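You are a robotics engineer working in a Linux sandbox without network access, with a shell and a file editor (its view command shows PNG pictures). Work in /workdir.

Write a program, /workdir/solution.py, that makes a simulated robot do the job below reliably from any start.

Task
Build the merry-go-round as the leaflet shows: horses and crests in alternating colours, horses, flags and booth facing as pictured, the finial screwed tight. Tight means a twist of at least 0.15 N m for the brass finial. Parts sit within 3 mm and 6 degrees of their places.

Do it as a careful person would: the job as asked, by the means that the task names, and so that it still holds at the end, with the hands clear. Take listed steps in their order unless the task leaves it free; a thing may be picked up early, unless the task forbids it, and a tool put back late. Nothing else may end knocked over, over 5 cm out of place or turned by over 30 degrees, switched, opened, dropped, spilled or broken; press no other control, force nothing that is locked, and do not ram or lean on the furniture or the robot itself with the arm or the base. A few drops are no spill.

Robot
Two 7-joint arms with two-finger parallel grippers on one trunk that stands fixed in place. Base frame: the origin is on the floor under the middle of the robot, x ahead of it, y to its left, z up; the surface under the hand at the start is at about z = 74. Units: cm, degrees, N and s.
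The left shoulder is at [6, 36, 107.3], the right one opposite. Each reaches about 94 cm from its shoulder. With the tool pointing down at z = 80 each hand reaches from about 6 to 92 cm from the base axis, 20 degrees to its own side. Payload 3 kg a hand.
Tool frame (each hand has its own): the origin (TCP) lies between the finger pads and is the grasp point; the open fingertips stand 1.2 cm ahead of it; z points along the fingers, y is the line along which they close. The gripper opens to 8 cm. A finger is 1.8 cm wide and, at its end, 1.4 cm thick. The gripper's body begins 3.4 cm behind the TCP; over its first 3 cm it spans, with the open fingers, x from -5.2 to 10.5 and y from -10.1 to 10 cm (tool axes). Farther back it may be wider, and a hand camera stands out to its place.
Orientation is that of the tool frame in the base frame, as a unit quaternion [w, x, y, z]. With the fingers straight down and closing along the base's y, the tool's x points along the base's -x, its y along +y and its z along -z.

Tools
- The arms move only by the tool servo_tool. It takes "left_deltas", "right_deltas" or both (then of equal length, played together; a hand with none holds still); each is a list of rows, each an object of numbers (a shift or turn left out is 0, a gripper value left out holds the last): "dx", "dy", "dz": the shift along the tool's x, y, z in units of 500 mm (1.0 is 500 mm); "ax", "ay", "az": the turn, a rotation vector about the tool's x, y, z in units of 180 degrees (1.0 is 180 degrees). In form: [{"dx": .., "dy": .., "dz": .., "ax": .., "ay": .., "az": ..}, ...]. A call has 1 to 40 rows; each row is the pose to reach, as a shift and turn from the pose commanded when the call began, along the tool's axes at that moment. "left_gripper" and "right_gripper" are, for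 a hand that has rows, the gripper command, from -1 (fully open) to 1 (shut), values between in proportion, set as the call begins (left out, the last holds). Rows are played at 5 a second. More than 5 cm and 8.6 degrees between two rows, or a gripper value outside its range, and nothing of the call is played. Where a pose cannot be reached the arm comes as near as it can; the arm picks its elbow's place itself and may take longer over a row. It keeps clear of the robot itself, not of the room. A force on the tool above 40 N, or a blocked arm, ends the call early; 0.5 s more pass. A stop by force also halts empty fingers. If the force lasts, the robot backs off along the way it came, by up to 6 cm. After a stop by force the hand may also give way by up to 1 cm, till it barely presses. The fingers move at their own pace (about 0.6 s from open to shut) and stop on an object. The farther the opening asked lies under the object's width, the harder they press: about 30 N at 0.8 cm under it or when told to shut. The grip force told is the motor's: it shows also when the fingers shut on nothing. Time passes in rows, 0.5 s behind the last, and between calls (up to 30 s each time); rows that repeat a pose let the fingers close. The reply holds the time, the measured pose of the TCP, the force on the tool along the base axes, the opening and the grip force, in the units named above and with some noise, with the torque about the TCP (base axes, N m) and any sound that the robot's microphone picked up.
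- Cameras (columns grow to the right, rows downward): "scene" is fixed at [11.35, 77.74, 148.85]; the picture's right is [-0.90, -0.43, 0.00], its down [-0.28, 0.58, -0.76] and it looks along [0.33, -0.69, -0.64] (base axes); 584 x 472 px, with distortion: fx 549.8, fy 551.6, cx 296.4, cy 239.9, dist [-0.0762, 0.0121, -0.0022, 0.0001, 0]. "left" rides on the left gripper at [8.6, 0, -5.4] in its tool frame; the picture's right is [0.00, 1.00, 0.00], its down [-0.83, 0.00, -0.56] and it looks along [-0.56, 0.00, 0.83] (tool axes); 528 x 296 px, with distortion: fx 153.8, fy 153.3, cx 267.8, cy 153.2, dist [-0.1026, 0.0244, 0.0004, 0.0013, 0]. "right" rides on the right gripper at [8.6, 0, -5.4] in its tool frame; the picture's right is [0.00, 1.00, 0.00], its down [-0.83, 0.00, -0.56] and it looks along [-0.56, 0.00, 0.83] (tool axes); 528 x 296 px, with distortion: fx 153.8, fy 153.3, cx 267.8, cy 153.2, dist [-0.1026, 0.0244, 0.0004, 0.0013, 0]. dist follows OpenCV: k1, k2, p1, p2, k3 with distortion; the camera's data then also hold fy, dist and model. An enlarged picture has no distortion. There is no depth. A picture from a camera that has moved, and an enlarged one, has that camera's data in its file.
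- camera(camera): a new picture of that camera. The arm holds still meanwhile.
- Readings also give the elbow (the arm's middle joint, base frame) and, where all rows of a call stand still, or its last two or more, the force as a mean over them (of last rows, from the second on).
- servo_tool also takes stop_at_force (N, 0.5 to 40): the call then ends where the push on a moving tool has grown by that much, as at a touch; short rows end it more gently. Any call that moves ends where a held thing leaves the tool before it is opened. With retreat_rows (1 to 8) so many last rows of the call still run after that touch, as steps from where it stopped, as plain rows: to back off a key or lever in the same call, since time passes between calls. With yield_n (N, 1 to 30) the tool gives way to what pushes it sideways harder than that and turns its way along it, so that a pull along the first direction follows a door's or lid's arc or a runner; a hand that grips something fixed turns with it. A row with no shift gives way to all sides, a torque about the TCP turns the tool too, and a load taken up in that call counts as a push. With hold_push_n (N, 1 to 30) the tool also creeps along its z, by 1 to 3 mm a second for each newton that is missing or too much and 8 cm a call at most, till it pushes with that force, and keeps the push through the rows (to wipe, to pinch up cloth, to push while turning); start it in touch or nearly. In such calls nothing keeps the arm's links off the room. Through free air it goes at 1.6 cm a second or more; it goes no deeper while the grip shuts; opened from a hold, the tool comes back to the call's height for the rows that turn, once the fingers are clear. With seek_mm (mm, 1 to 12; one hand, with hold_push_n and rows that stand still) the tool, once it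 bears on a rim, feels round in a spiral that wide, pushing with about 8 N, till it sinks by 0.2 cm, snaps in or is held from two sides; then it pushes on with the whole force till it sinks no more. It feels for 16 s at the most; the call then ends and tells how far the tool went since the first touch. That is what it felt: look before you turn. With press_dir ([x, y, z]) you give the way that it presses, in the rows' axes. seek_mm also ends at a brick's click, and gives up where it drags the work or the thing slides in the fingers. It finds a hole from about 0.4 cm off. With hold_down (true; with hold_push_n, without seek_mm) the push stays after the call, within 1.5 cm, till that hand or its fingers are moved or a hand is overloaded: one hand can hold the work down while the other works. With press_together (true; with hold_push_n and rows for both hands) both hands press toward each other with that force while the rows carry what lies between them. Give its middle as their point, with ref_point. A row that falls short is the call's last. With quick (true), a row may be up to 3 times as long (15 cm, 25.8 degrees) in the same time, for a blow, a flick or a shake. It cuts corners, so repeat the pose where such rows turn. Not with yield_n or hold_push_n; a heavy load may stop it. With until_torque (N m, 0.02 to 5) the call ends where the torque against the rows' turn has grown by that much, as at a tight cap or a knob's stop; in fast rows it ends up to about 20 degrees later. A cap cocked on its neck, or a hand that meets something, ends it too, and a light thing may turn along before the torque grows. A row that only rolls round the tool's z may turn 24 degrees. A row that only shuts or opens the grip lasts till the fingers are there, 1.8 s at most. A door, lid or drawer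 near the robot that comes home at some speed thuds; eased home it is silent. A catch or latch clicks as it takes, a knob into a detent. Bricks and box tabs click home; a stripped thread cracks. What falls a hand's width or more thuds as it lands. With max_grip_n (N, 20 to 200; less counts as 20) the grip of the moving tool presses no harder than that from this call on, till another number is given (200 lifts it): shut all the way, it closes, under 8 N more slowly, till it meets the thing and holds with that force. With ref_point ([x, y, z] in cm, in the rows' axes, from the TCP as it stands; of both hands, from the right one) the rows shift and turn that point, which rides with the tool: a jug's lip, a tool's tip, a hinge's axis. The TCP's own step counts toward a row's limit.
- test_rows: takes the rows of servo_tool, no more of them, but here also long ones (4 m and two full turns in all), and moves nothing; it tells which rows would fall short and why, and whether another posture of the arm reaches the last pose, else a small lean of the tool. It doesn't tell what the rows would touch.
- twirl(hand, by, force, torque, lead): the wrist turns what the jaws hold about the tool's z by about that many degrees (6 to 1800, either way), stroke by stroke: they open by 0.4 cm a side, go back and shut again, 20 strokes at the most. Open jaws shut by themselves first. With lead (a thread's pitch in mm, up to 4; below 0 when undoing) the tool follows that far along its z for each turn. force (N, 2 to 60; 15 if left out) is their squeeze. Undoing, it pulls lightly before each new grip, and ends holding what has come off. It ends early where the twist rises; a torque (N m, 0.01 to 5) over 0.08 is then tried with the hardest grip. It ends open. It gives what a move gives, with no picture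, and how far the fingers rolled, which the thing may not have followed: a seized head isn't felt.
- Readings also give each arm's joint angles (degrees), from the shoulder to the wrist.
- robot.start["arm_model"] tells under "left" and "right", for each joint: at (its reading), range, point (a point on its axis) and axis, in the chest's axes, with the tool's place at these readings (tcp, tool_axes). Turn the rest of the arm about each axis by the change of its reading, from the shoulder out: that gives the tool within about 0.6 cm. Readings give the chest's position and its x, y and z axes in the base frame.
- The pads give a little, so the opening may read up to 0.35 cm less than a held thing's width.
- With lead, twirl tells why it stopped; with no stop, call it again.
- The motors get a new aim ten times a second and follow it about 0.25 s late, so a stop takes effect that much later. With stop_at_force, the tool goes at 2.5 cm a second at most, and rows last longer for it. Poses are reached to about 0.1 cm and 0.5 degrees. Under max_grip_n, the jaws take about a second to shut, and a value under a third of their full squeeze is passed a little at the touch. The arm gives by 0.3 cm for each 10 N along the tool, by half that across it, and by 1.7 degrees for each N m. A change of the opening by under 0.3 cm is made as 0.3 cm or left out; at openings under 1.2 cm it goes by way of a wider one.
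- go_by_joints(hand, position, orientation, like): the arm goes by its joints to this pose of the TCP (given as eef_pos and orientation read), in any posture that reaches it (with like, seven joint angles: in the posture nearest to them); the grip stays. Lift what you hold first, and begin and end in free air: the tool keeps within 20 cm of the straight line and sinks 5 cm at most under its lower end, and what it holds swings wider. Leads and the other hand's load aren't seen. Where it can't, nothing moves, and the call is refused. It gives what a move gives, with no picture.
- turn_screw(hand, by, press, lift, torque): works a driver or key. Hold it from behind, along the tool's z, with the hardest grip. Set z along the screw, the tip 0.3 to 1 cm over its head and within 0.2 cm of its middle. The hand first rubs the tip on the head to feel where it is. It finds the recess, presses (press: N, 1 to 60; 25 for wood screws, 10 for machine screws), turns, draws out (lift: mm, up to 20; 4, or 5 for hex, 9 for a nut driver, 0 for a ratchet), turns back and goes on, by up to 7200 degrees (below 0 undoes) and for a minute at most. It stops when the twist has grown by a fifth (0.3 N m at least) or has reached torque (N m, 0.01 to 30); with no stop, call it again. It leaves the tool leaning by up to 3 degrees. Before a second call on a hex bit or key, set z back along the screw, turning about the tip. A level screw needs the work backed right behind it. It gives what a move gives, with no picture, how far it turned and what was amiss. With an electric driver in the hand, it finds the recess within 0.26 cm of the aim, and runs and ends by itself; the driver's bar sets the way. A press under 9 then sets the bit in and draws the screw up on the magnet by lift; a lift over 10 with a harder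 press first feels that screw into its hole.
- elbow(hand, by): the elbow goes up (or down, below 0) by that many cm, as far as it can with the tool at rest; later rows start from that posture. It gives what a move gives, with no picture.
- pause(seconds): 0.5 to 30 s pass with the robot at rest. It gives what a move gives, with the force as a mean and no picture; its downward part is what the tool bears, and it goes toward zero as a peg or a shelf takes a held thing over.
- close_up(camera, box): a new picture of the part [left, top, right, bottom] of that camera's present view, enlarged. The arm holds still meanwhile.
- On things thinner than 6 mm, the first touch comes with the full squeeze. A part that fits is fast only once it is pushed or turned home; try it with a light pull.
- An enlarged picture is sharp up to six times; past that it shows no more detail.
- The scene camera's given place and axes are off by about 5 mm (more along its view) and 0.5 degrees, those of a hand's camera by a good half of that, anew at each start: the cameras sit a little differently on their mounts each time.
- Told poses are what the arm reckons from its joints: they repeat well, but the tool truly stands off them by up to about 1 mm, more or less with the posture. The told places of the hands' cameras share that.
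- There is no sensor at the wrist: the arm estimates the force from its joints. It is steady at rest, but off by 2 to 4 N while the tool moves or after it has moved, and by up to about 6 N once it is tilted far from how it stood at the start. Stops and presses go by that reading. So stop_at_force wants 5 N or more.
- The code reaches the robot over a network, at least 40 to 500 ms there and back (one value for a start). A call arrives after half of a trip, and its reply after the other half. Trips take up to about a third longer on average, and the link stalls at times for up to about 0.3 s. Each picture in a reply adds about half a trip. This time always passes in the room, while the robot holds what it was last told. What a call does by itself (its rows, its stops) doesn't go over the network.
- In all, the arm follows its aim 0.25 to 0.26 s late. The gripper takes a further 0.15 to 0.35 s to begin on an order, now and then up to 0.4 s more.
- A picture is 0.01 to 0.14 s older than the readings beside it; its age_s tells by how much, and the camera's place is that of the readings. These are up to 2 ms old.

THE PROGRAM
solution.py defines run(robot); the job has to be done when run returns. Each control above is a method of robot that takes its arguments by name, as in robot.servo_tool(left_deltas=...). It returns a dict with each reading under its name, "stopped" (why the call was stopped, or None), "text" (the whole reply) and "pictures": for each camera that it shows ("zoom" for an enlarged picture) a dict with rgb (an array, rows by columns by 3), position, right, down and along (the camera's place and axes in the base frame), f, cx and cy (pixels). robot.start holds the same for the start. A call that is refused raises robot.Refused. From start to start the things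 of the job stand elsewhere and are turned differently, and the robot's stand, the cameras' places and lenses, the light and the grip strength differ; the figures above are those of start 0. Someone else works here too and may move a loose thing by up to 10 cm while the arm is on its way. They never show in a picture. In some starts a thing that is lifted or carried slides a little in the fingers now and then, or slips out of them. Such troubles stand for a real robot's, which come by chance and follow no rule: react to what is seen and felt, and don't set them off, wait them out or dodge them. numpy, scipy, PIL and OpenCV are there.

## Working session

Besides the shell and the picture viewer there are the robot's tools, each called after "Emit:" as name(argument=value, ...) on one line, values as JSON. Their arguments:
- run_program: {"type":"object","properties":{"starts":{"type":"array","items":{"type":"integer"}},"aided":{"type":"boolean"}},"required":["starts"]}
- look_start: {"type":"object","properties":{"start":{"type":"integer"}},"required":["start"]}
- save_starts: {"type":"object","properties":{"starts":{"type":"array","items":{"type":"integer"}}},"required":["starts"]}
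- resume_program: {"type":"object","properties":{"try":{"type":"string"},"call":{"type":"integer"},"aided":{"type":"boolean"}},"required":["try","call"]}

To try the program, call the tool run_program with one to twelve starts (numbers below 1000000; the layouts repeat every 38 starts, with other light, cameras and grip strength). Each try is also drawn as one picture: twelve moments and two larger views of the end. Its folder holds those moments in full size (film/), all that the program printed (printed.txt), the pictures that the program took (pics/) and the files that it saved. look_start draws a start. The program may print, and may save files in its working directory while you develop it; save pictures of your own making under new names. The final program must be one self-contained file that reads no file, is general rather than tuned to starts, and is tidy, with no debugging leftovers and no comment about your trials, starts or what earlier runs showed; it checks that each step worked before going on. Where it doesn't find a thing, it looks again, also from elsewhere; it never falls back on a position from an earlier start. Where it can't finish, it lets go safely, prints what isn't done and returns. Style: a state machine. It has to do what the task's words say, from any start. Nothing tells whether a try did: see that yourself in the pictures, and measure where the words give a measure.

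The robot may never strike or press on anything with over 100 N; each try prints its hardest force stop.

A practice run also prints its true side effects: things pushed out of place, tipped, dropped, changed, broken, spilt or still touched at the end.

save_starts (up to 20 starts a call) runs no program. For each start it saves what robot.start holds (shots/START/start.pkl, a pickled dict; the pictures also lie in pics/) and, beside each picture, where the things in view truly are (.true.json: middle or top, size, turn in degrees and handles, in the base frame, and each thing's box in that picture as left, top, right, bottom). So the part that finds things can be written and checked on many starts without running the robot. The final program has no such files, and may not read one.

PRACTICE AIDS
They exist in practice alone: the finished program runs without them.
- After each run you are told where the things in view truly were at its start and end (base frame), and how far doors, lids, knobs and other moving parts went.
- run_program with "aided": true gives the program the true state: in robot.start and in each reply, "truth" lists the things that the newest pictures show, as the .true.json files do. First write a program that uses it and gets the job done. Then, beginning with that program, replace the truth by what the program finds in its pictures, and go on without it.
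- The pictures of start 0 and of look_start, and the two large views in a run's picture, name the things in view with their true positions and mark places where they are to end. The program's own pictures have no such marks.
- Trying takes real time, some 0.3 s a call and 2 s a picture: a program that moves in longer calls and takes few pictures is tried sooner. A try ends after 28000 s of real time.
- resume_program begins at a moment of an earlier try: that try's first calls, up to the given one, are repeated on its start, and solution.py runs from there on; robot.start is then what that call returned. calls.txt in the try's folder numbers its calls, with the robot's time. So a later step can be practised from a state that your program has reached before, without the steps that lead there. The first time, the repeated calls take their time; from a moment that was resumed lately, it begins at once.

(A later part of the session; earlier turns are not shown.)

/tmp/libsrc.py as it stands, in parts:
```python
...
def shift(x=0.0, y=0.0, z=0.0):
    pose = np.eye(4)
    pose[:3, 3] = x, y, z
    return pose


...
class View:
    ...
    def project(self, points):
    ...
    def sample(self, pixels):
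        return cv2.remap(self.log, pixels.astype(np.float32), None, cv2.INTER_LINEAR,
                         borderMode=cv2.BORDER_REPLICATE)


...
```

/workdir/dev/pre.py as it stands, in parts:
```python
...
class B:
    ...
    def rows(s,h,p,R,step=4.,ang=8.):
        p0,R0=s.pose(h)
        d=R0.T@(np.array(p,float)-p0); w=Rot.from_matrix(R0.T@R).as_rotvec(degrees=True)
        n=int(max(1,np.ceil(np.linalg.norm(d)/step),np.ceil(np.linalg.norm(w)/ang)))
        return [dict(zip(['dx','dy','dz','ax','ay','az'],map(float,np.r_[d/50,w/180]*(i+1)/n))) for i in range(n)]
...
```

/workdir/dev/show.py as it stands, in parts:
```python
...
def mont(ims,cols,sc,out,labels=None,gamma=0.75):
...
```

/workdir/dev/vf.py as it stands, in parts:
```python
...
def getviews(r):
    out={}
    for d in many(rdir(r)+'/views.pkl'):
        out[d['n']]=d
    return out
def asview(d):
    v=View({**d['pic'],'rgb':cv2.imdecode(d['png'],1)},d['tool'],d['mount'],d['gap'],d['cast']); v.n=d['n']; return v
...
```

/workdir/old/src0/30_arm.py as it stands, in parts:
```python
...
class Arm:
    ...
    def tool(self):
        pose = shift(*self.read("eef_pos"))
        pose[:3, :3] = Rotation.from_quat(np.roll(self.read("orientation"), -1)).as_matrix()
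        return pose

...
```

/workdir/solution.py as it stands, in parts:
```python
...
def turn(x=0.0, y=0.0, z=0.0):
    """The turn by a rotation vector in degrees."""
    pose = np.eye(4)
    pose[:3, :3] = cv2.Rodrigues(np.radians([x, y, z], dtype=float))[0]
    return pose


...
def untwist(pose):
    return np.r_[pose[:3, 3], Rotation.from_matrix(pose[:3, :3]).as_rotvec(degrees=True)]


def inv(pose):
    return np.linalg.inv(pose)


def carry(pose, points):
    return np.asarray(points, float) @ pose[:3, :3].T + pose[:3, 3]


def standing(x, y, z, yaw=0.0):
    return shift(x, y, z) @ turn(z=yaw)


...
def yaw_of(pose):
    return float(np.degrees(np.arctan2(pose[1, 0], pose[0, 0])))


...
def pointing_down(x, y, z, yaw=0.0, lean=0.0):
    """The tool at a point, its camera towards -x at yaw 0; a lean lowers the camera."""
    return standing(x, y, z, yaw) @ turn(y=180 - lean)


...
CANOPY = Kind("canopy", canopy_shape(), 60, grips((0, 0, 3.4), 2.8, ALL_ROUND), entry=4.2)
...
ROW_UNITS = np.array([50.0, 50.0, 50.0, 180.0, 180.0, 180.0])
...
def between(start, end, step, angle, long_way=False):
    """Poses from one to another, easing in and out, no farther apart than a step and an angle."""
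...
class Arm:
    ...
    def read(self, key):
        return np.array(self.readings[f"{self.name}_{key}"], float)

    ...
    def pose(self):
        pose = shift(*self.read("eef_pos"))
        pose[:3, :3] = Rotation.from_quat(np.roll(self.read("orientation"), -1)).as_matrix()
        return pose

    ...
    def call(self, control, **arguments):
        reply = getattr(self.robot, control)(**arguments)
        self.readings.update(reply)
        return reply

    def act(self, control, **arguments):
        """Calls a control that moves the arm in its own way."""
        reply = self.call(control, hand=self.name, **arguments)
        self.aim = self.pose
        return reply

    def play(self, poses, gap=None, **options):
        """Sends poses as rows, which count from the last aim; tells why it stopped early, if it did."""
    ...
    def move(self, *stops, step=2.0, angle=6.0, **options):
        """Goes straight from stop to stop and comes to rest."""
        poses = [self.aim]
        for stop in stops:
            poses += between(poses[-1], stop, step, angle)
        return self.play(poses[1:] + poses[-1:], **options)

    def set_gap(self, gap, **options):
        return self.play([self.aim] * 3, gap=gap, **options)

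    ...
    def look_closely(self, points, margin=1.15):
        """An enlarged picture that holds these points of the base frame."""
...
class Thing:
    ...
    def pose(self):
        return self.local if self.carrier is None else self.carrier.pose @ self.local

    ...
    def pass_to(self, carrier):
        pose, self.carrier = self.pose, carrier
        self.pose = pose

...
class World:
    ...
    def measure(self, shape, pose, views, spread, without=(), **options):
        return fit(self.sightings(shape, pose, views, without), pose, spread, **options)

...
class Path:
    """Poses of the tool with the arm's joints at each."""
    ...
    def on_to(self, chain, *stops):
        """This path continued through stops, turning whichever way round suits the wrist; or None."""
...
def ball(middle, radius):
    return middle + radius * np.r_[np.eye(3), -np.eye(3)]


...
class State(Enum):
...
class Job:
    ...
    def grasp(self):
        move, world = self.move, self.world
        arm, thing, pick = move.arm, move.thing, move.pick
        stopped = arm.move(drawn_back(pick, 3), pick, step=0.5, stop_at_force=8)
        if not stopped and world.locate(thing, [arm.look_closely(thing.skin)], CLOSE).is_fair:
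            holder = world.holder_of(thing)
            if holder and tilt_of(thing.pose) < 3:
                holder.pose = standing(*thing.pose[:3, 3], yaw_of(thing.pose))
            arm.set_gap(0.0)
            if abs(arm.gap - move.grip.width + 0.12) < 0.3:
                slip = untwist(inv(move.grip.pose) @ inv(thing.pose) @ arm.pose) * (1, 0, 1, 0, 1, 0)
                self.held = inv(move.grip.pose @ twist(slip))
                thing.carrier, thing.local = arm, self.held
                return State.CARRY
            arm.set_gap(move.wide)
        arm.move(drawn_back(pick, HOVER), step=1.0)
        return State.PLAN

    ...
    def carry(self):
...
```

View /workdir/runs/017_start1/film.png

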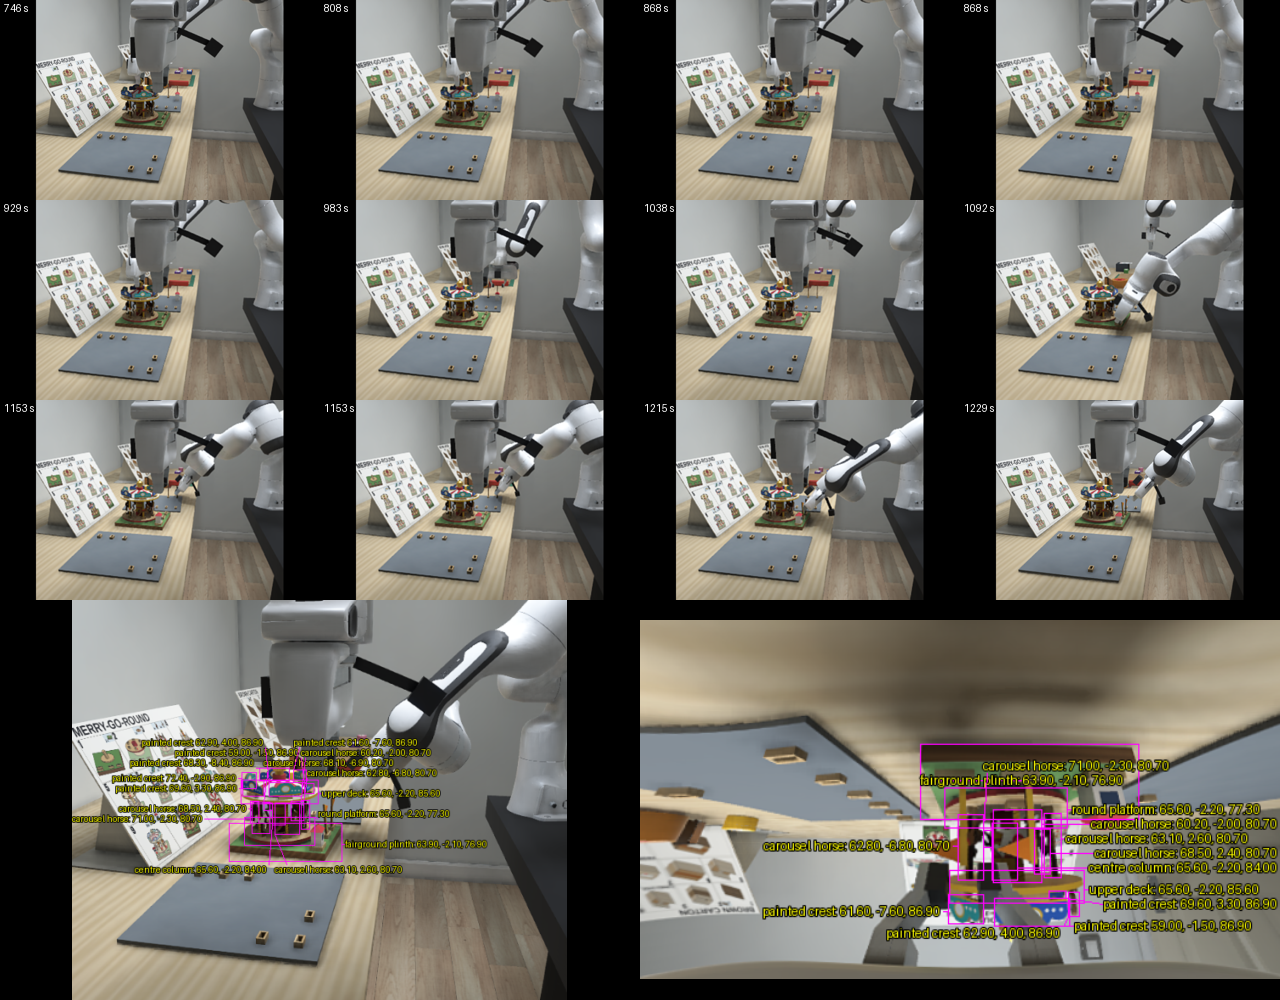

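```bash
cd /workdir; sed -n '/^INSERT call 43/,/^PLAN/p;/^INSERT call 457/,/^ALIGN/p;/^INSERT call 475/,/^PLAN/p;/^INSERT call 496/,/^PLAN/p;/^INSERT call 518/,/^PLAN/p' runs/017_start1/log.txt | sed -e 's/J \[[^]]*\]//' -e 's/stopped in row//' -e 's/the force on the tool changed by as much as was asked//' | cut -c1-330; python dev/vf.py 017 442 503 524 550 509 517
```

```text
INSERT call 437 real 326
  #438 servo_tool r rows 12 t 1021 pos [56.29  4.47 78.33] F [-0.4  1.2  4.7] gap 2.55   
  #439 servo_tool r rows 4 t 1022 pos [56.29  4.47 78.32] F [-2.2  1.2 11. ] gap 2.55   
RELEASE call 439 real 332
  #440 servo_tool r rows 3 t 1025 pos [56.29  4.46 78.34] F [ 2.2  0.7 -2.7] gap 3.56   
  #441 servo_tool r rows 9 t 1027 pos [52.95  4.65 82.73] F [ 0.9  1.1 -2.3] gap 3.56   
CHECK call 441 real 336
    fit plinth      v[442] s0.20 e 0.53 p 0.66 n 1133 d [-0.03  0.04 -0.04  0.22  0.35 -0.3 ] TRUE err [ 0.18  0.01 -0.12] yaw -0.1 tilt 0 0.8s
    fit booth       v[442] s0.15 e 0.73 p 0.87 n  187 d [-0.    0.02 -0.03  0.72 -0.17 -0.35]  0.0s
PLAN call 442 real 337
INSERT call 457 real 361
  #458 servo_tool l rows 12 t 1059 pos [56.41  4.47 79.29] F [-0.7  0.7 -0.7] gap 2.55  STOP  6 (left hand): ; the commanded pose now lies on the row's line, as far along as the tool got left joints allow a turn about the tool's z of: [190.0, -140.0] stopped in row 6 (left hand): the force on the tool changed by as much as was a
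  #459 servo_tool l rows 10 t 1061 pos [56.41  4.47 79.29] F [-1.1  0.2 -0.5] gap 2.55  STOP  4 (left hand): ; the commanded pose now lies on the row's line, as far along as the tool got left joints allow a turn about the tool's z of: [190.0, -140.0] stopped in row 4 (left hand): the force on the tool changed by as much as was a
  #460 servo_tool l rows 3 t 1064 pos [56.24  4.52 78.49] F [-0.4 -2.7 -0.5] gap 2.55  STOP  3 (left hand): it sank and bears again, or is held from two sides; the commanded pose is now the measured one left joints allow a turn about the tool's z of: [190.0, -140.0] the left tool went since the first touch: [-0.19, 0.05, -0.81] 
  #461 servo_tool l rows 5 t 1066 pos [56.24  4.53 78.48] F [-1.2 -2.4  6. ] gap 2.55   
  #462 servo_tool l rows 7 t 1068 pos [56.44  4.47 80.45] F [ 1.  -1.2  0.2] gap 2.55   
ALIGN call 462 real 379
INSERT call 475 real 405
  #476 servo_tool l rows 12 t 1088 pos [56.48  4.51 79.28] F [-0.1 -1.8 -0.3] gap 2.55  STOP  6 (left hand): ; the commanded pose now lies on the row's line, as far along as the tool got left joints allow a turn about the tool's z of: [190.0, -140.0] stopped in row 6 (left hand): the force on the tool changed by as much as was a
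  #477 servo_tool l rows 10 t 1089 pos [56.46  4.52 79.26] F [-0.8  0.5  1.6] gap 2.55  STOP  5 (left hand): ; the commanded pose now lies on the row's line, as far along as the tool got left joints allow a turn about the tool's z of: [190.0, -140.0] stopped in row 5 (left hand): the force on the tool changed by as much as was a
  #478 servo_tool l rows 3 t 1092 pos [56.32  4.54 78.46] F [ 0.6 -0.2 -2. ] gap 2.55  STOP  3 (left hand): it sank and bears again, or is held from two sides; the commanded pose is now the measured one left joints allow a turn about the tool's z of: [190.0, -140.0] the left tool went since the first touch: [-0.15, 0.02, -0.79] 
  #479 servo_tool l rows 4 t 1094 pos [56.33  4.54 78.46] F [0.  0.  4.2] gap 2.55   
RELEASE call 479 real 416
  #480 servo_tool l rows 3 t 1096 pos [56.32  4.54 78.47] F [ 1.2 -1.6 -2.5] gap 3.56   
  #481 servo_tool l rows 10 t 1098 pos [53.3   4.76 83.37] F [ 0.5 -0.7 -0.4] gap 3.56   
CHECK call 481 real 419
    fit plinth      v[482] s0.20 e 0.69 p 0.79 n  930 d [ 0.03  0.01  0.03  0.34  0.07 -0.26] TRUE err [ 0.07  0.02 -0.09] yaw -0.4 tilt 0 0.4s
    fit booth       v[482] s0.15 e 0.96 p 0.81 n  201 d [-0.01 -0.01 -0.01  0.21 -0.07 -0.02]  0.0s
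PLAN call 482 real 420
INSERT call 496 real 443
  #497 servo_tool r rows 12 t 1128 pos [56.56  4.6  79.27] F [ 1.4  0.6 -0.5] gap 2.55  STOP  7 (right hand): ; the commanded pose now lies on the row's line, as far along as the tool got right joints allow a turn about the tool's z of: [110.0, -300.0] stopped in row 7 (right hand): the force on the tool changed by as much as wa
  #498 servo_tool r rows 10 t 1130 pos [56.54  4.6  79.27] F [1.2 0.3 0.4] gap 2.55  STOP  5 (right hand): ; the commanded pose now lies on the row's line, as far along as the tool got right joints allow a turn about the tool's z of: [110.0, -310.0] stopped in row 5 (right hand): the force on the tool changed by as much as was a
  #499 servo_tool r rows 3 t 1134 pos [56.29  4.5  78.4 ] F [1.7 2.6 0.4] gap 2.55  STOP  3 (right hand): it sank and bears again, or is held from two sides; the commanded pose is now the measured one right joints allow a turn about the tool's z of: [110.0, -310.0] the right tool went since the first touch: [-0.25, -0.1, -0.87] 
  #500 servo_tool r rows 4 t 1136 pos [56.29  4.5  78.39] F [1.1 1.6 4. ] gap 2.55   
RELEASE call 500 real 459
  #501 servo_tool r rows 3 t 1138 pos [56.29  4.5  78.4 ] F [ 1.8  1.6 -0.5] gap 3.56   
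  #502 servo_tool r rows 11 t 1140 pos [53.3   4.59 83.29] F [ 1.5  0.8 -2.5] gap 3.56   
CHECK call 502 real 462
    fit plinth      v[503] s0.20 e 0.52 p 0.83 n  952 d [ 0.02 -0.05 -0.02 -0.21  0.02 -0.22] TRUE err [ 0.04  0.03 -0.08] yaw -0.1 tilt 0 0.4s
    fit booth       v[503] s0.15 e 0.89 p 0.86 n  200 d [-0.01  0.06 -0.    0.4  -0.19 -0.3 ]  0.0s
PLAN call 503 real 463
INSERT call 518 real 492
  #519 servo_tool r rows 12 t 1170 pos [55.73 -1.9  80.36] F [2.2 0.9 0.5] gap 0.44  STOP  8 (right hand): ; the commanded pose now lies on the row's line, as far along as the tool got right joints allow a turn about the tool's z of: [130.0, -340.0] stopped in row 8 (right hand): the force on the tool changed by as much as was a
  #520 servo_tool r rows 9 t 1172 pos [55.72 -1.9  80.36] F [0.7 0.3 0. ] gap 0.44  STOP  5 (right hand): ; the commanded pose now lies on the row's line, as far along as the tool got right joints allow a turn about the tool's z of: [130.0, -340.0] stopped in row 5 (right hand): the force on the tool changed by as much as was as
  #521 servo_tool r rows 3 t 1176 pos [55.93 -1.83 79.45] F [ 2.4  0.8 -1.3] gap 0.44  STOP  3 (right hand): it sank and bears again, or is held from two sides; the commanded pose is now the measured one right joints allow a turn about the tool's z of: [130.0, -360.0] the right tool went since the first touch: [0.21, 0.05, -0.89
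RELEASE call 521 real 504
  #522 servo_tool r rows 3 t 1178 pos [55.93 -1.84 79.45] F [ 1.8  0.3 -2.1] gap 1.54   
  #523 servo_tool r rows 11 t 1180 pos [52.06 -1.63 83.99] F [ 2.3  1.6 -2.2] gap 1.54   
CHECK call 523 real 507
    fit plinth      v[524] s0.20 e 0.57 p 0.59 n 1503 d [-0.    0.05  0.02  0.22 -0.05 -0.09] TRUE err [ 0.06  0.03 -0.05] yaw -0.2 tilt 0 1.0s
    fit flag        v[524] s0.15 e 0.59 p 0.99 n  136 d [ 0.04 -0.18  0.14 -2.74 -0.63  0.5 ]  0.1s
PLAN call 524 real 508
```

View /workdir/pics/a.png

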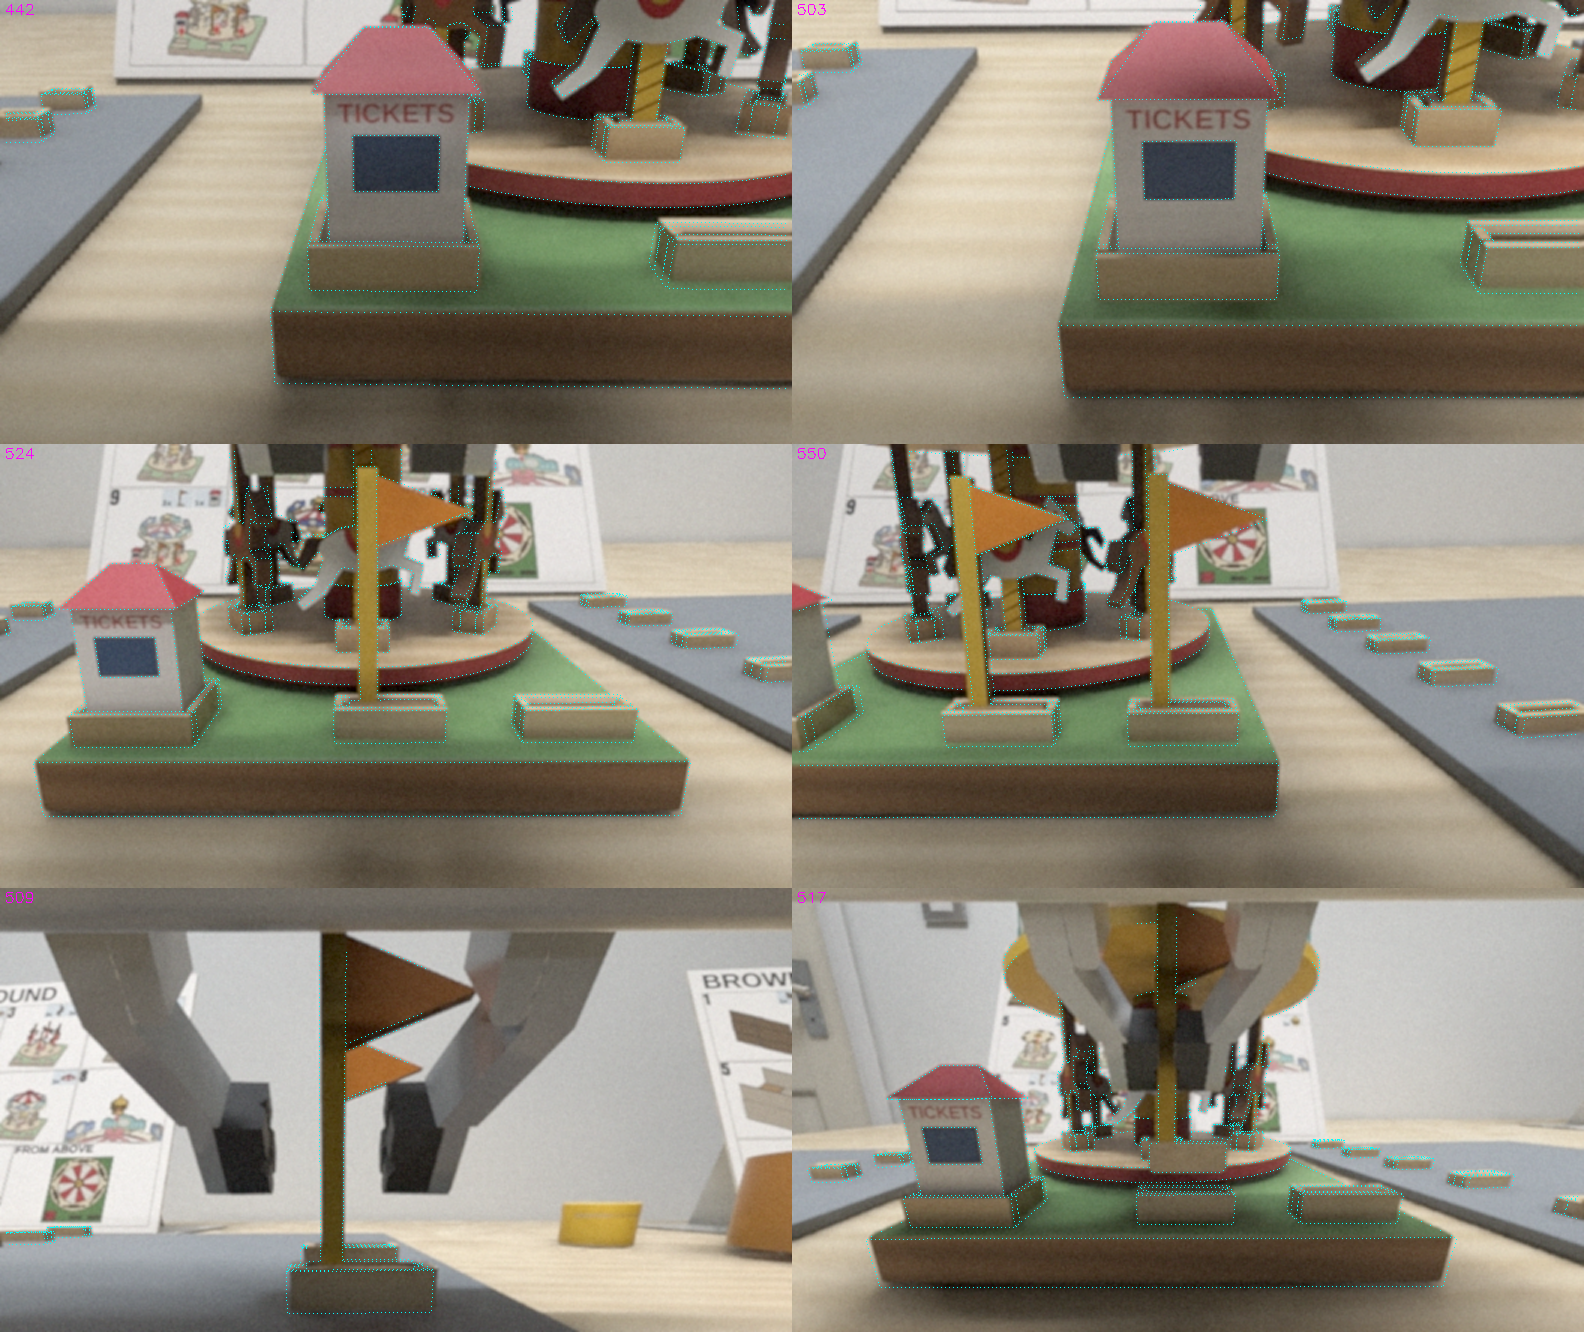

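```bash
cd /workdir; cat > dev/h1.py <<'E'
def hook(job,state):
    arm=job.move.arm; th=job.move.thing; seat=job.move.seat; arm.aim=arm.pose
    arm.move(pointing_down(65.46,-2.11,90.55,yaw_of(arm.aim)-180),step=.2)
    arm.set_gap(0.0)
    def T():
        r=arm.call('pause',seconds=0.5); return '%.0f:%.2f/%.0f'%(r['right_joint angles'][6],r['right_torque'][2],r['right_grip_force'])
    print(T()); out=[]
    for k in range(2):
        start=arm.aim.copy()
        for j in range(8):
            st=arm.play([arm.aim@turn(z=a) for a in np.arange(3,30.1,3)*(1)],until_torque=0.1)
            out.append(T()+('*' if st else ''))
            if st: print(st,arm.readings['text'].split('chest axes')[1][55:]); break
        print(out); out=[]
        if st: break
        arm.set_gap(3.6); arm.play([arm.aim@turn(z=-a) for a in np.arange(20,161,20)]); arm.play([arm.aim@turn(z=-a) for a in np.arange(20,81,20)]); arm.set_gap(0.0)
    for j in range(8):
        arm.play([arm.aim@turn(z=1.5)]*2); out.append(T())
        if abs(arm.readings['right_torque'][2])>0.4: break
    print(out)
    arm.set_gap(3.6); print(T())
    for k in range(2):
        r=arm.act("twirl", by=90, lead=1.0, torque=0.2); print(r['clock'],r['stopped'],r['text'].split('chest axes')[1][55:])
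    return State.DONE
E
sed -i "s/arm.play(\[arm.aim@turn(z=a) for a in np.arange(3,30.1,3)\*(1)\]/arm.play([arm.aim@turn(z=a) for a in np.arange(3,30.1,3)]/; s/    arm.set_gap(0.0)\n    def/XX/" dev/h1.py
python - <<'E'
s=open('/workdir/dev/h1.py').read()
s=s.replace("    arm.set_gap(0.0)\n    def","    arm.play([arm.aim@turn(z=-a) for a in np.arange(20,161,20)]); arm.set_gap(0.0)\n    def")
open('/workdir/dev/h1.py','w').write(s)
E
cat src/*.py dev/tail.py > solution.py
```

```text
(no output)
```

Emit:
resume_program(try="017_start1", call=412, aided=true)

```text
start 1: the program ran to its end; ended at 979 s after 26 calls; force stops 0; side effects: none; picture: runs/018_start1/film.png
truly, at the start (base frame, cm): fairground plinth middle [63.9, -2.1, 76.9], turned -93.0 degrees; round platform middle [72.3, 34.4, 75.8], turned 74.0 degrees; carousel horse middle [58.2, 37.4, 78.6], turned -90.0 degrees; carousel horse middle [53.0, 30.4, 78.6], turned -90.0 degrees; carousel horse middle [75.2, 18.5, 78.6], turned -90.0 degrees; carousel horse middle [53.0, 37.4, 78.6], turned -90.0 degrees; carousel horse middle [70.6, 18.5, 78.6], turned -90.0 degrees; carousel horse middle [66.0, 18.5, 78.6], turned -90.0 degrees; centre column middle [54.9, -28.7, 80.3], turned -87.0 degrees; upper deck middle [73.0, -36.9, 75.5], turned 151.0 degrees; painted crest middle [52.5, -20.2, 76.3], turned -87.0 degrees; painted crest middle [57.1, -20.0, 76.3], turned -87.0 degrees; painted crest middle [66.3, -19.5, 76.3], turned -87.0 degrees; painted crest middle [61.7, -19.7, 76.3], turned -87.0 degrees; painted crest middle [70.9, -19.2, 76.3], turned -87.0 degrees; painted crest middle [75.4, -19.0, 76.3], turned -87.0 degrees
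truly, at the end (base frame, cm): fairground plinth middle [63.8, -2.1, 76.9], turned -93.0 degrees; round platform middle [65.5, -2.2, 77.3], turned 87.0 degrees; carousel horse middle [68.4, 2.4, 80.7], turned 147.0 degrees; carousel horse middle [63.0, 2.6, 80.7], turned -153.0 degrees; carousel horse middle [68.1, -6.9, 80.7], turned 27.0 degrees; carousel horse middle [62.7, -6.8, 80.7], turned -33.0 degrees; carousel horse middle [60.2, -2.0, 80.7], turned -93.0 degrees; carousel horse middle [70.9, -2.3, 80.7], turned 87.0 degrees; centre column middle [65.5, -2.2, 84.0], turned -93.0 degrees; upper deck middle [65.6, -2.2, 85.6], turned 147.0 degrees; painted crest middle [58.9, -1.9, 86.9], turned 87.0 degrees; painted crest middle [61.9, -7.9, 86.9], turned 147.0 degrees; painted crest middle [68.6, -8.2, 86.9], turned -153.0 degrees; painted crest middle [72.3, -2.4, 86.9], turned -93.0 degrees; painted crest middle [69.2, 3.6, 86.9], turned 147.0 degrees; painted crest middle [62.5, 3.7, 86.9], turned 27.0 degrees
-111:-0.06/28
stopped in row 2 (right hand): the torque grew by the amount asked; the commanded pose is now the measured one 
['-111:0.04/28*']
['-109:0.03/29', '-108:0.24/28', '-106:0.17/28', '-105:0.09/28', '-104:0.16/28', '-102:0.20/28', '-101:0.27/28', '-100:0.23/28']
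-99:0.26/0
964.9 None ingers rolled: 90.0
strokes: 2
978.7 the twist at the wrist rose to the torque asked for ingers rolled: 30.0
strokes: 2
stopped: the twist at the wrist rose to the torque asked for
seated 16 attempts [1, 1, 1, 1, 1, 1, 1, 1, 1, 1, 1, 1, 1, 1, 2, 1, 3, 0, 0, 0] calls 422 real 71 cpu 1
```

```bash
cd /workdir; cat > dev/h1.py <<'E'
def hook(job,state):
    arm=job.move.arm; th=job.move.thing; seat=job.move.seat; arm.aim=arm.pose; th.pass_to(None); th.pose=standing(65.47,-2.16,88.7)
    def centre(): arm.move(pointing_down(65.48,-2.13,90.55,yaw_of(arm.aim)-180),step=.2)
    def T():
        r=arm.call('pause',seconds=1); return r['right_torque'][2],r['right_joint angles'][6],r['right_grip_force']
    def yaws():
        v=arm.look_closely(ball(seat.pose[:3,3]-(0,0,2),5)); c=job.world.measure(CANOPY.shape,seat.base.thing.pose,[v],(.1,.1,.1,.3,.3,4),[seat.base.thing]); seat.base.thing.pose=c.pose
        return 'canopy %.1f'%yaw_of(c.pose)
    centre()
    for k in range(4):
        r=arm.act("twirl", by=120, lead=1.0, torque=0.2); print(r['clock'],r['stopped'],r['text'].split('chest axes')[1][54:].replace('\n',' ')[:40],yaws())
        if r['stopped']: break
    for grip,by in ((20,0),(20,2),(20,4),(20,6),(20,8),(20,12),(20,20),(200,12),(200,20)):
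        centre(); arm.set_gap(0.0,max_grip_n=grip)
        if by: arm.play([arm.aim@turn(z=a) for a in [*np.arange(1,by+.1,1),by]])
        a=T(); y=yaws(); arm.set_gap(3.6); b=T()
        print(grip,by,'held %.2f open %.2f diff %.2f'%(a[0],b[0],a[0]-b[0]),a[1:],b[1],y,yaws(),[t['yaw'] for t in job.robot.truth if 'plinth' in t['name']])
        arm.play([arm.aim@turn(z=-by)]*2)
    return State.DONE
E
cat src/*.py dev/tail.py > solution.py
```

```text
(no output)
```

Emit:
resume_program(try="017_start1", call=412, aided=true)

```text
start 1: the program ran to its end; ended at 1051 s after 83 calls; force stops 0; side effects: none; picture: runs/019_start1/film.png
truly, at the start (base frame, cm): fairground plinth middle [63.9, -2.1, 76.9], turned -93.0 degrees; round platform middle [72.3, 34.4, 75.8], turned 74.0 degrees; carousel horse middle [58.2, 37.4, 78.6], turned -90.0 degrees; carousel horse middle [53.0, 30.4, 78.6], turned -90.0 degrees; carousel horse middle [75.2, 18.5, 78.6], turned -90.0 degrees; carousel horse middle [53.0, 37.4, 78.6], turned -90.0 degrees; carousel horse middle [70.6, 18.5, 78.6], turned -90.0 degrees; carousel horse middle [66.0, 18.5, 78.6], turned -90.0 degrees; centre column middle [54.9, -28.7, 80.3], turned -87.0 degrees; upper deck middle [73.0, -36.9, 75.5], turned 151.0 degrees; painted crest middle [52.5, -20.2, 76.3], turned -87.0 degrees; painted crest middle [57.1, -20.0, 76.3], turned -87.0 degrees; painted crest middle [66.3, -19.5, 76.3], turned -87.0 degrees; painted crest middle [61.7, -19.7, 76.3], turned -87.0 degrees; painted crest middle [70.9, -19.2, 76.3], turned -87.0 degrees; painted crest middle [75.4, -19.0, 76.3], turned -87.0 degrees
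truly, at the end (base frame, cm): fairground plinth middle [63.8, -2.1, 76.9], turned -93.0 degrees; round platform middle [65.5, -2.2, 77.3], turned 87.0 degrees; carousel horse middle [68.4, 2.4, 80.7], turned 147.0 degrees; carousel horse middle [63.0, 2.6, 80.7], turned -153.0 degrees; carousel horse middle [68.1, -6.9, 80.7], turned 27.0 degrees; carousel horse middle [62.7, -6.8, 80.7], turned -33.0 degrees; carousel horse middle [60.2, -2.0, 80.7], turned -93.0 degrees; carousel horse middle [70.9, -2.3, 80.7], turned 87.0 degrees; centre column middle [65.5, -2.2, 84.0], turned -96.0 degrees; upper deck middle [65.6, -2.2, 85.6], turned 144.0 degrees; painted crest middle [59.0, -1.4, 86.9], turned 84.0 degrees; painted crest middle [61.6, -7.6, 86.9], turned 144.0 degrees; painted crest middle [68.3, -8.4, 86.9], turned -156.0 degrees; painted crest middle [72.3, -2.9, 86.9], turned -96.0 degrees; painted crest middle [69.7, 3.4, 86.9], turned 144.0 degrees; painted crest middle [62.9, 4.1, 86.9], turned 24.0 degrees
943.4 the twist at the wrist rose to the torque asked for fingers rolled: 2.0 strokes: 2 stopped:  canopy -93.1
20 0 held 0.02 open 0.02 diff 0.00 (55.4, 17.1) 55.5 canopy -93.1 canopy -93.8 [-93.0]
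20 2 held 0.08 open 0.08 diff 0.00 (57.1, 16.8) 57.1 canopy -95.6 canopy -95.6 [-93.0]
20 4 held 0.17 open 0.09 diff 0.08 (59.1, 17.8) 59.1 canopy -96.9 canopy -95.9 [-93.0]
20 6 held 0.13 open 0.06 diff 0.07 (60.8, 17.0) 60.8 canopy -96.2 canopy -96.9 [-93.0]
20 8 held 0.21 open 0.12 diff 0.09 (62.8, 18.0) 62.8 canopy -97.2 canopy -95.9 [-93.0]
20 12 held 0.21 open 0.15 diff 0.06 (66.2, 17.4) 66.7 canopy -96.9 canopy -97.0 [-93.0]
20 20 held 0.12 open 0.09 diff 0.03 (73.6, 16.6) 73.9 canopy -96.6 canopy -96.6 [-93.0]
200 12 held 0.39 open 0.28 diff 0.11 (66.2, 28.0) 66.7 canopy -97.0 canopy -96.9 [-93.0]
200 20 held 0.10 open -0.02 diff 0.12 (73.7, 27.3) 73.7 canopy -97.4 canopy -96.6 [-93.0]
seated 16 attempts [1, 1, 1, 1, 1, 1, 1, 1, 1, 1, 1, 1, 1, 1, 2, 1, 3, 0, 0, 0] calls 479 real 152 cpu 7
```

```bash
cd /workdir; cat > dev/h1.py <<'E'
def hook(job,state):
    arm=job.move.arm; th=job.move.thing; seat=job.move.seat; arm.aim=arm.pose; th.pass_to(None); th.pose=standing(65.47,-2.16,88.7)
    arm.move(pointing_down(65.48,-2.13,90.55,yaw_of(arm.aim)-180),step=.2)
    arm.play([arm.aim@turn(z=-a) for a in np.arange(20,121,20)])
    arm.set_gap(0.0); pts=ball(np.array([0,0,0.2]),1.7); out=[]
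    for k in range(50):
        arm.look_closely(carry(arm.pose,pts)); arm.play([arm.aim@turn(z=3)]); out.append('%.2f'%arm.readings['right_torque'][2])
    print(*out)
    return State.DONE
E
cat src/*.py dev/tail.py > solution.py
```

```text
(no output)
```

Emit:
resume_program(try="017_start1", call=412)

```text
start 1: the program ran to its end; ended at 977 s after 103 calls; force stops 0; side effects: mg finial is still touched; picture: runs/020_start1/film.png
truly, at the start (base frame, cm): fairground plinth middle [63.9, -2.1, 76.9], turned -93.0 degrees; round platform middle [72.3, 34.4, 75.8], turned 74.0 degrees; carousel horse middle [58.2, 37.4, 78.6], turned -90.0 degrees; carousel horse middle [53.0, 30.4, 78.6], turned -90.0 degrees; carousel horse middle [75.2, 18.5, 78.6], turned -90.0 degrees; carousel horse middle [53.0, 37.4, 78.6], turned -90.0 degrees; carousel horse middle [70.6, 18.5, 78.6], turned -90.0 degrees; carousel horse middle [66.0, 18.5, 78.6], turned -90.0 degrees; centre column middle [54.9, -28.7, 80.3], turned -87.0 degrees; upper deck middle [73.0, -36.9, 75.5], turned 151.0 degrees; painted crest middle [52.5, -20.2, 76.3], turned -87.0 degrees; painted crest middle [57.1, -20.0, 76.3], turned -87.0 degrees; painted crest middle [66.3, -19.5, 76.3], turned -87.0 degrees; painted crest middle [61.7, -19.7, 76.3], turned -87.0 degrees; painted crest middle [70.9, -19.2, 76.3], turned -87.0 degrees; painted crest middle [75.4, -19.0, 76.3], turned -87.0 degrees
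truly, at the end (base frame, cm): fairground plinth middle [63.8, -2.1, 76.9], turned -93.0 degrees; round platform middle [65.5, -2.2, 77.3], turned 87.0 degrees; carousel horse middle [68.4, 2.4, 80.7], turned 147.0 degrees; carousel horse middle [63.0, 2.6, 80.7], turned -153.0 degrees; carousel horse middle [68.1, -6.9, 80.7], turned 27.0 degrees; carousel horse middle [62.7, -6.8, 80.7], turned -33.0 degrees; carousel horse middle [60.1, -2.0, 80.7], turned -93.0 degrees; carousel horse middle [70.9, -2.3, 80.7], turned 87.0 degrees; centre column middle [65.5, -2.2, 84.0], turned -97.0 degrees; upper deck middle [65.5, -2.2, 85.6], turned 143.0 degrees; painted crest middle [59.0, -1.3, 86.9], turned 83.0 degrees; painted crest middle [61.5, -7.6, 86.9], turned 143.0 degrees; painted crest middle [68.2, -8.6, 86.9], turned -157.0 degrees; painted crest middle [72.3, -3.0, 86.9], turned -97.0 degrees; painted crest middle [69.7, 3.4, 86.9], turned 143.0 degrees; painted crest middle [63.0, 4.0, 86.9], turned 23.0 degrees
0.15 0.03 0.16 0.11 0.12 0.36 0.14 0.25 0.32 0.40 0.21 0.33 0.29 0.23 0.16 0.15 0.15 0.06 0.33 0.28 0.28 0.39 0.43 0.18 0.34 0.06 0.15 0.23 0.12 0.25 0.27 0.19 0.04 0.16 0.28 0.28 0.26 0.23 0.05 0.16 0.00 0.06 0.21 0.23 0.27 0.28 0.28 0.09 -0.01 0.13
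seated 16 attempts [1, 1, 1, 1, 1, 1, 1, 1, 1, 1, 1, 1, 1, 1, 2, 1, 3, 0, 0, 0] calls 499 real 110 cpu 1
```

```bash
cd /workdir/dev; cat > f1.py <<'E'
from st import *
V=getviews(sys.argv[1]); ns=sorted(V); rows=[]
for n in ns:
    v=asview(V[n]); P=v.tool@shift(z=1.85)@turn(y=180)
    a=np.radians(np.arange(-60,60,0.25)+180)
    r=[]
    for z in (1.1,1.3,1.5,1.7):
        r.append(v.sample(v.project(carry(P,np.c_[1.27*np.cos(a),1.27*np.sin(a),np.full(len(a),z)]))[None])[0].mean(1))
    r=np.mean(r,0); rows.append(r-gaussian_filter1d(r,25))
R=np.array(rows); im=np.clip(128+R/R.std()*50,0,255).astype(np.uint8); im=cv2.resize(im,None,fx=2,fy=10,interpolation=cv2.INTER_NEAREST)
mont([np.dstack([im]*3)]+[asview(V[ns[i]]).rgb[::-1,::-1] for i in (0,20,40)],2,1,'/workdir/pics/a.png',gamma=1)
E
python f1.py 020
```

```text
(no output)
```

View /workdir/pics/a.png

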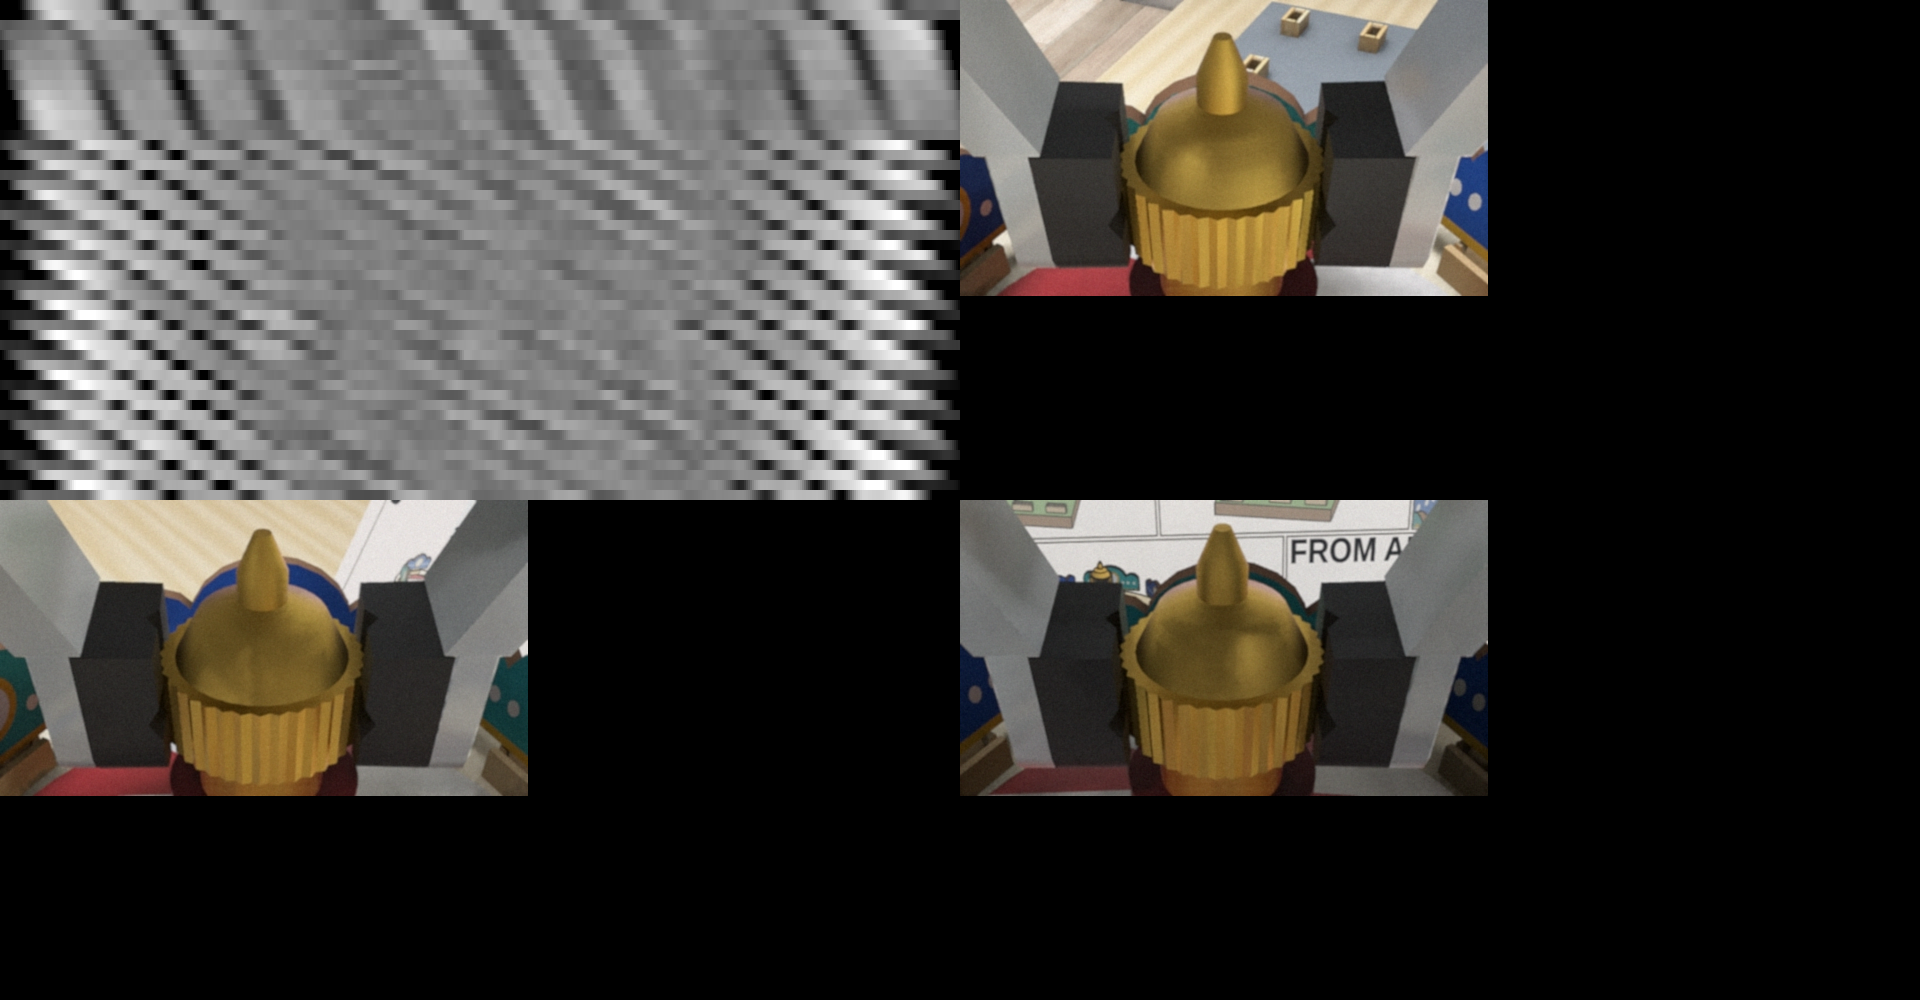

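```bash
cd /workdir; cat > dev/h1.py <<'E'
def hook(job,state):
    arm=job.move.arm; th=job.move.thing; seat=job.move.seat; arm.aim=arm.pose; th.pass_to(None); th.pose=standing(65.47,-2.16,88.7)
    home=pointing_down(65.48,-2.13,90.55,yaw_of(arm.aim)-180)
    arm.move(home,step=.2)
    arm.set_gap(0.0); arm.play([arm.aim@turn(z=a) for a in np.arange(3,61,3)]); arm.set_gap(3.6)
    for shut in (0,1):
      for X in (0.15,0.25,0.35,0.5,0.7):
        out=[]
        for k in range(4):
            arm.move(home,gap=3.6,angle=8)
            if shut: arm.set_gap(0.0); arm.play([arm.aim@turn(z=-3)])
            a=arm.aim; st=arm.play([a@turn(z=x) for x in np.arange(1.5,18.1,1.5)],until_torque=X)
            out.append('%s%.0f(%.2f)'%('*' if st else '',untwist(inv(a)@arm.pose)[5],arm.readings['right_torque'][2]))
            if shut: arm.set_gap(3.6)
        print(shut,X,*out)
    return State.DONE
E
cat src/*.py dev/tail.py > solution.py
```

```text
(no output)
```

Emit:
resume_program(try="017_start1", call=412)

```text
start 1: the program ran to its end; ended at 1190 s after 144 calls; force stops 0; side effects: none; picture: runs/021_start1/film.png
truly, at the start (base frame, cm): fairground plinth middle [63.9, -2.1, 76.9], turned -93.0 degrees; round platform middle [72.3, 34.4, 75.8], turned 74.0 degrees; carousel horse middle [58.2, 37.4, 78.6], turned -90.0 degrees; carousel horse middle [53.0, 30.4, 78.6], turned -90.0 degrees; carousel horse middle [75.2, 18.5, 78.6], turned -90.0 degrees; carousel horse middle [53.0, 37.4, 78.6], turned -90.0 degrees; carousel horse middle [70.6, 18.5, 78.6], turned -90.0 degrees; carousel horse middle [66.0, 18.5, 78.6], turned -90.0 degrees; centre column middle [54.9, -28.7, 80.3], turned -87.0 degrees; upper deck middle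 [73.0, -36.9, 75.5], turned 151.0 degrees; painted crest middle [52.5, -20.2, 76.3], turned -87.0 degrees; painted crest middle [57.1, -20.0, 76.3], turned -87.0 degrees; painted crest middle [66.3, -19.5, 76.3], turned -87.0 degrees; painted crest middle [61.7, -19.7, 76.3], turned -87.0 degrees; painted crest middle [70.9, -19.2, 76.3], turned -87.0 degrees; painted crest middle [75.4, -19.0, 76.3], turned -87.0 degrees
truly, at the end (base frame, cm): fairground plinth middle [63.8, -2.1, 76.9], turned -93.0 degrees; round platform middle [65.5, -2.2, 77.3], turned 87.0 degrees; carousel horse middle [68.4, 2.4, 80.7], turned 147.0 degrees; carousel horse middle [63.0, 2.6, 80.7], turned -153.0 degrees; carousel horse middle [68.1, -6.9, 80.7], turned 27.0 degrees; carousel horse middle [62.7, -6.7, 80.7], turned -33.0 degrees; carousel horse middle [60.2, -2.0, 80.7], turned -93.0 degrees; carousel horse middle [70.9, -2.3, 80.7], turned 87.0 degrees; centre column middle [65.5, -2.2, 84.0], turned -95.0 degrees; upper deck middle [65.6, -2.2, 85.6], turned 145.0 degrees; painted crest middle [58.9, -1.5, 86.9], turned 85.0 degrees; painted crest middle [61.6, -7.7, 86.9], turned 144.0 degrees; painted crest middle [68.4, -8.3, 86.9], turned -155.0 degrees; painted crest middle [72.3, -2.8, 86.9], turned -96.0 degrees; painted crest middle [69.6, 3.5, 86.9], turned 145.0 degrees; painted crest middle [62.7, 4.0, 86.9], turned 24.0 degrees
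0 0.15 18(-0.04) *13(0.10) *18(0.18) 18(-0.01)
0 0.25 18(0.12) 18(0.05) 18(0.03) 18(0.08)
0 0.35 18(-0.08) 18(0.11) 18(0.12) 18(-0.01)
0 0.5 18(0.07) 18(-0.06) 18(0.04) 18(0.25)
0 0.7 18(0.04) 18(0.08) 18(0.06) 18(-0.03)
1 0.15 *5(0.06) *8(0.11) *6(0.02) *3(0.18)
1 0.25 *9(0.22) *8(0.18) *10(0.09) *11(0.06)
1 0.35 *10(0.17) 18(0.20) *12(0.19) *9(0.21)
1 0.5 18(0.38) 18(0.35) 17(0.32) 18(0.30)
1 0.7 18(0.17) 17(0.42) 17(0.30) 18(0.26)
seated 16 attempts [1, 1, 1, 1, 1, 1, 1, 1, 1, 1, 1, 1, 1, 1, 2, 1, 3, 0, 0, 0] calls 540 real 300 cpu 1
```

```bash
cd /workdir
cat > dev/h1.py <<'E'
def hook(job,state):
    arm=job.arms['right']
    for goal in (pointing_down(50,-35,95),pointing_down(25,-35,100,0,14),pointing_down(30,-5,100,0,14),pointing_down(40,20,85,0,40),pointing_down(40,0,80,0,40),pointing_down(36,-30,80,0,40)):
        p=Path([arm.aim],[arm.joints]).on_to(arm.chain,goal)
        poses=between(arm.aim,goal,3.5,7.5); steps=[untwist(inv(arm.aim)@q) for q in poses]
        t=time.time(); r=job.robot.r.test_rows(right_deltas=[dict(zip(("dx","dy","dz","ax","ay","az"),(s/ROW_UNITS).tolist())) for s in steps])
        print(goal[:3,3],p and (p.postures[-1].round(),round(p.strain,2)),len(poses),'%.1fs'%(time.time()-t),{k:v for k,v in r.items() if k!='text'},r['text'][:500])
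    return State.DONE
E
echo "{'hook':'/workdir/dev/h1.py'}" > dev/cfg.txt; cat src/*.py dev/tail.py > solution.py
```

```text
(no output)
```

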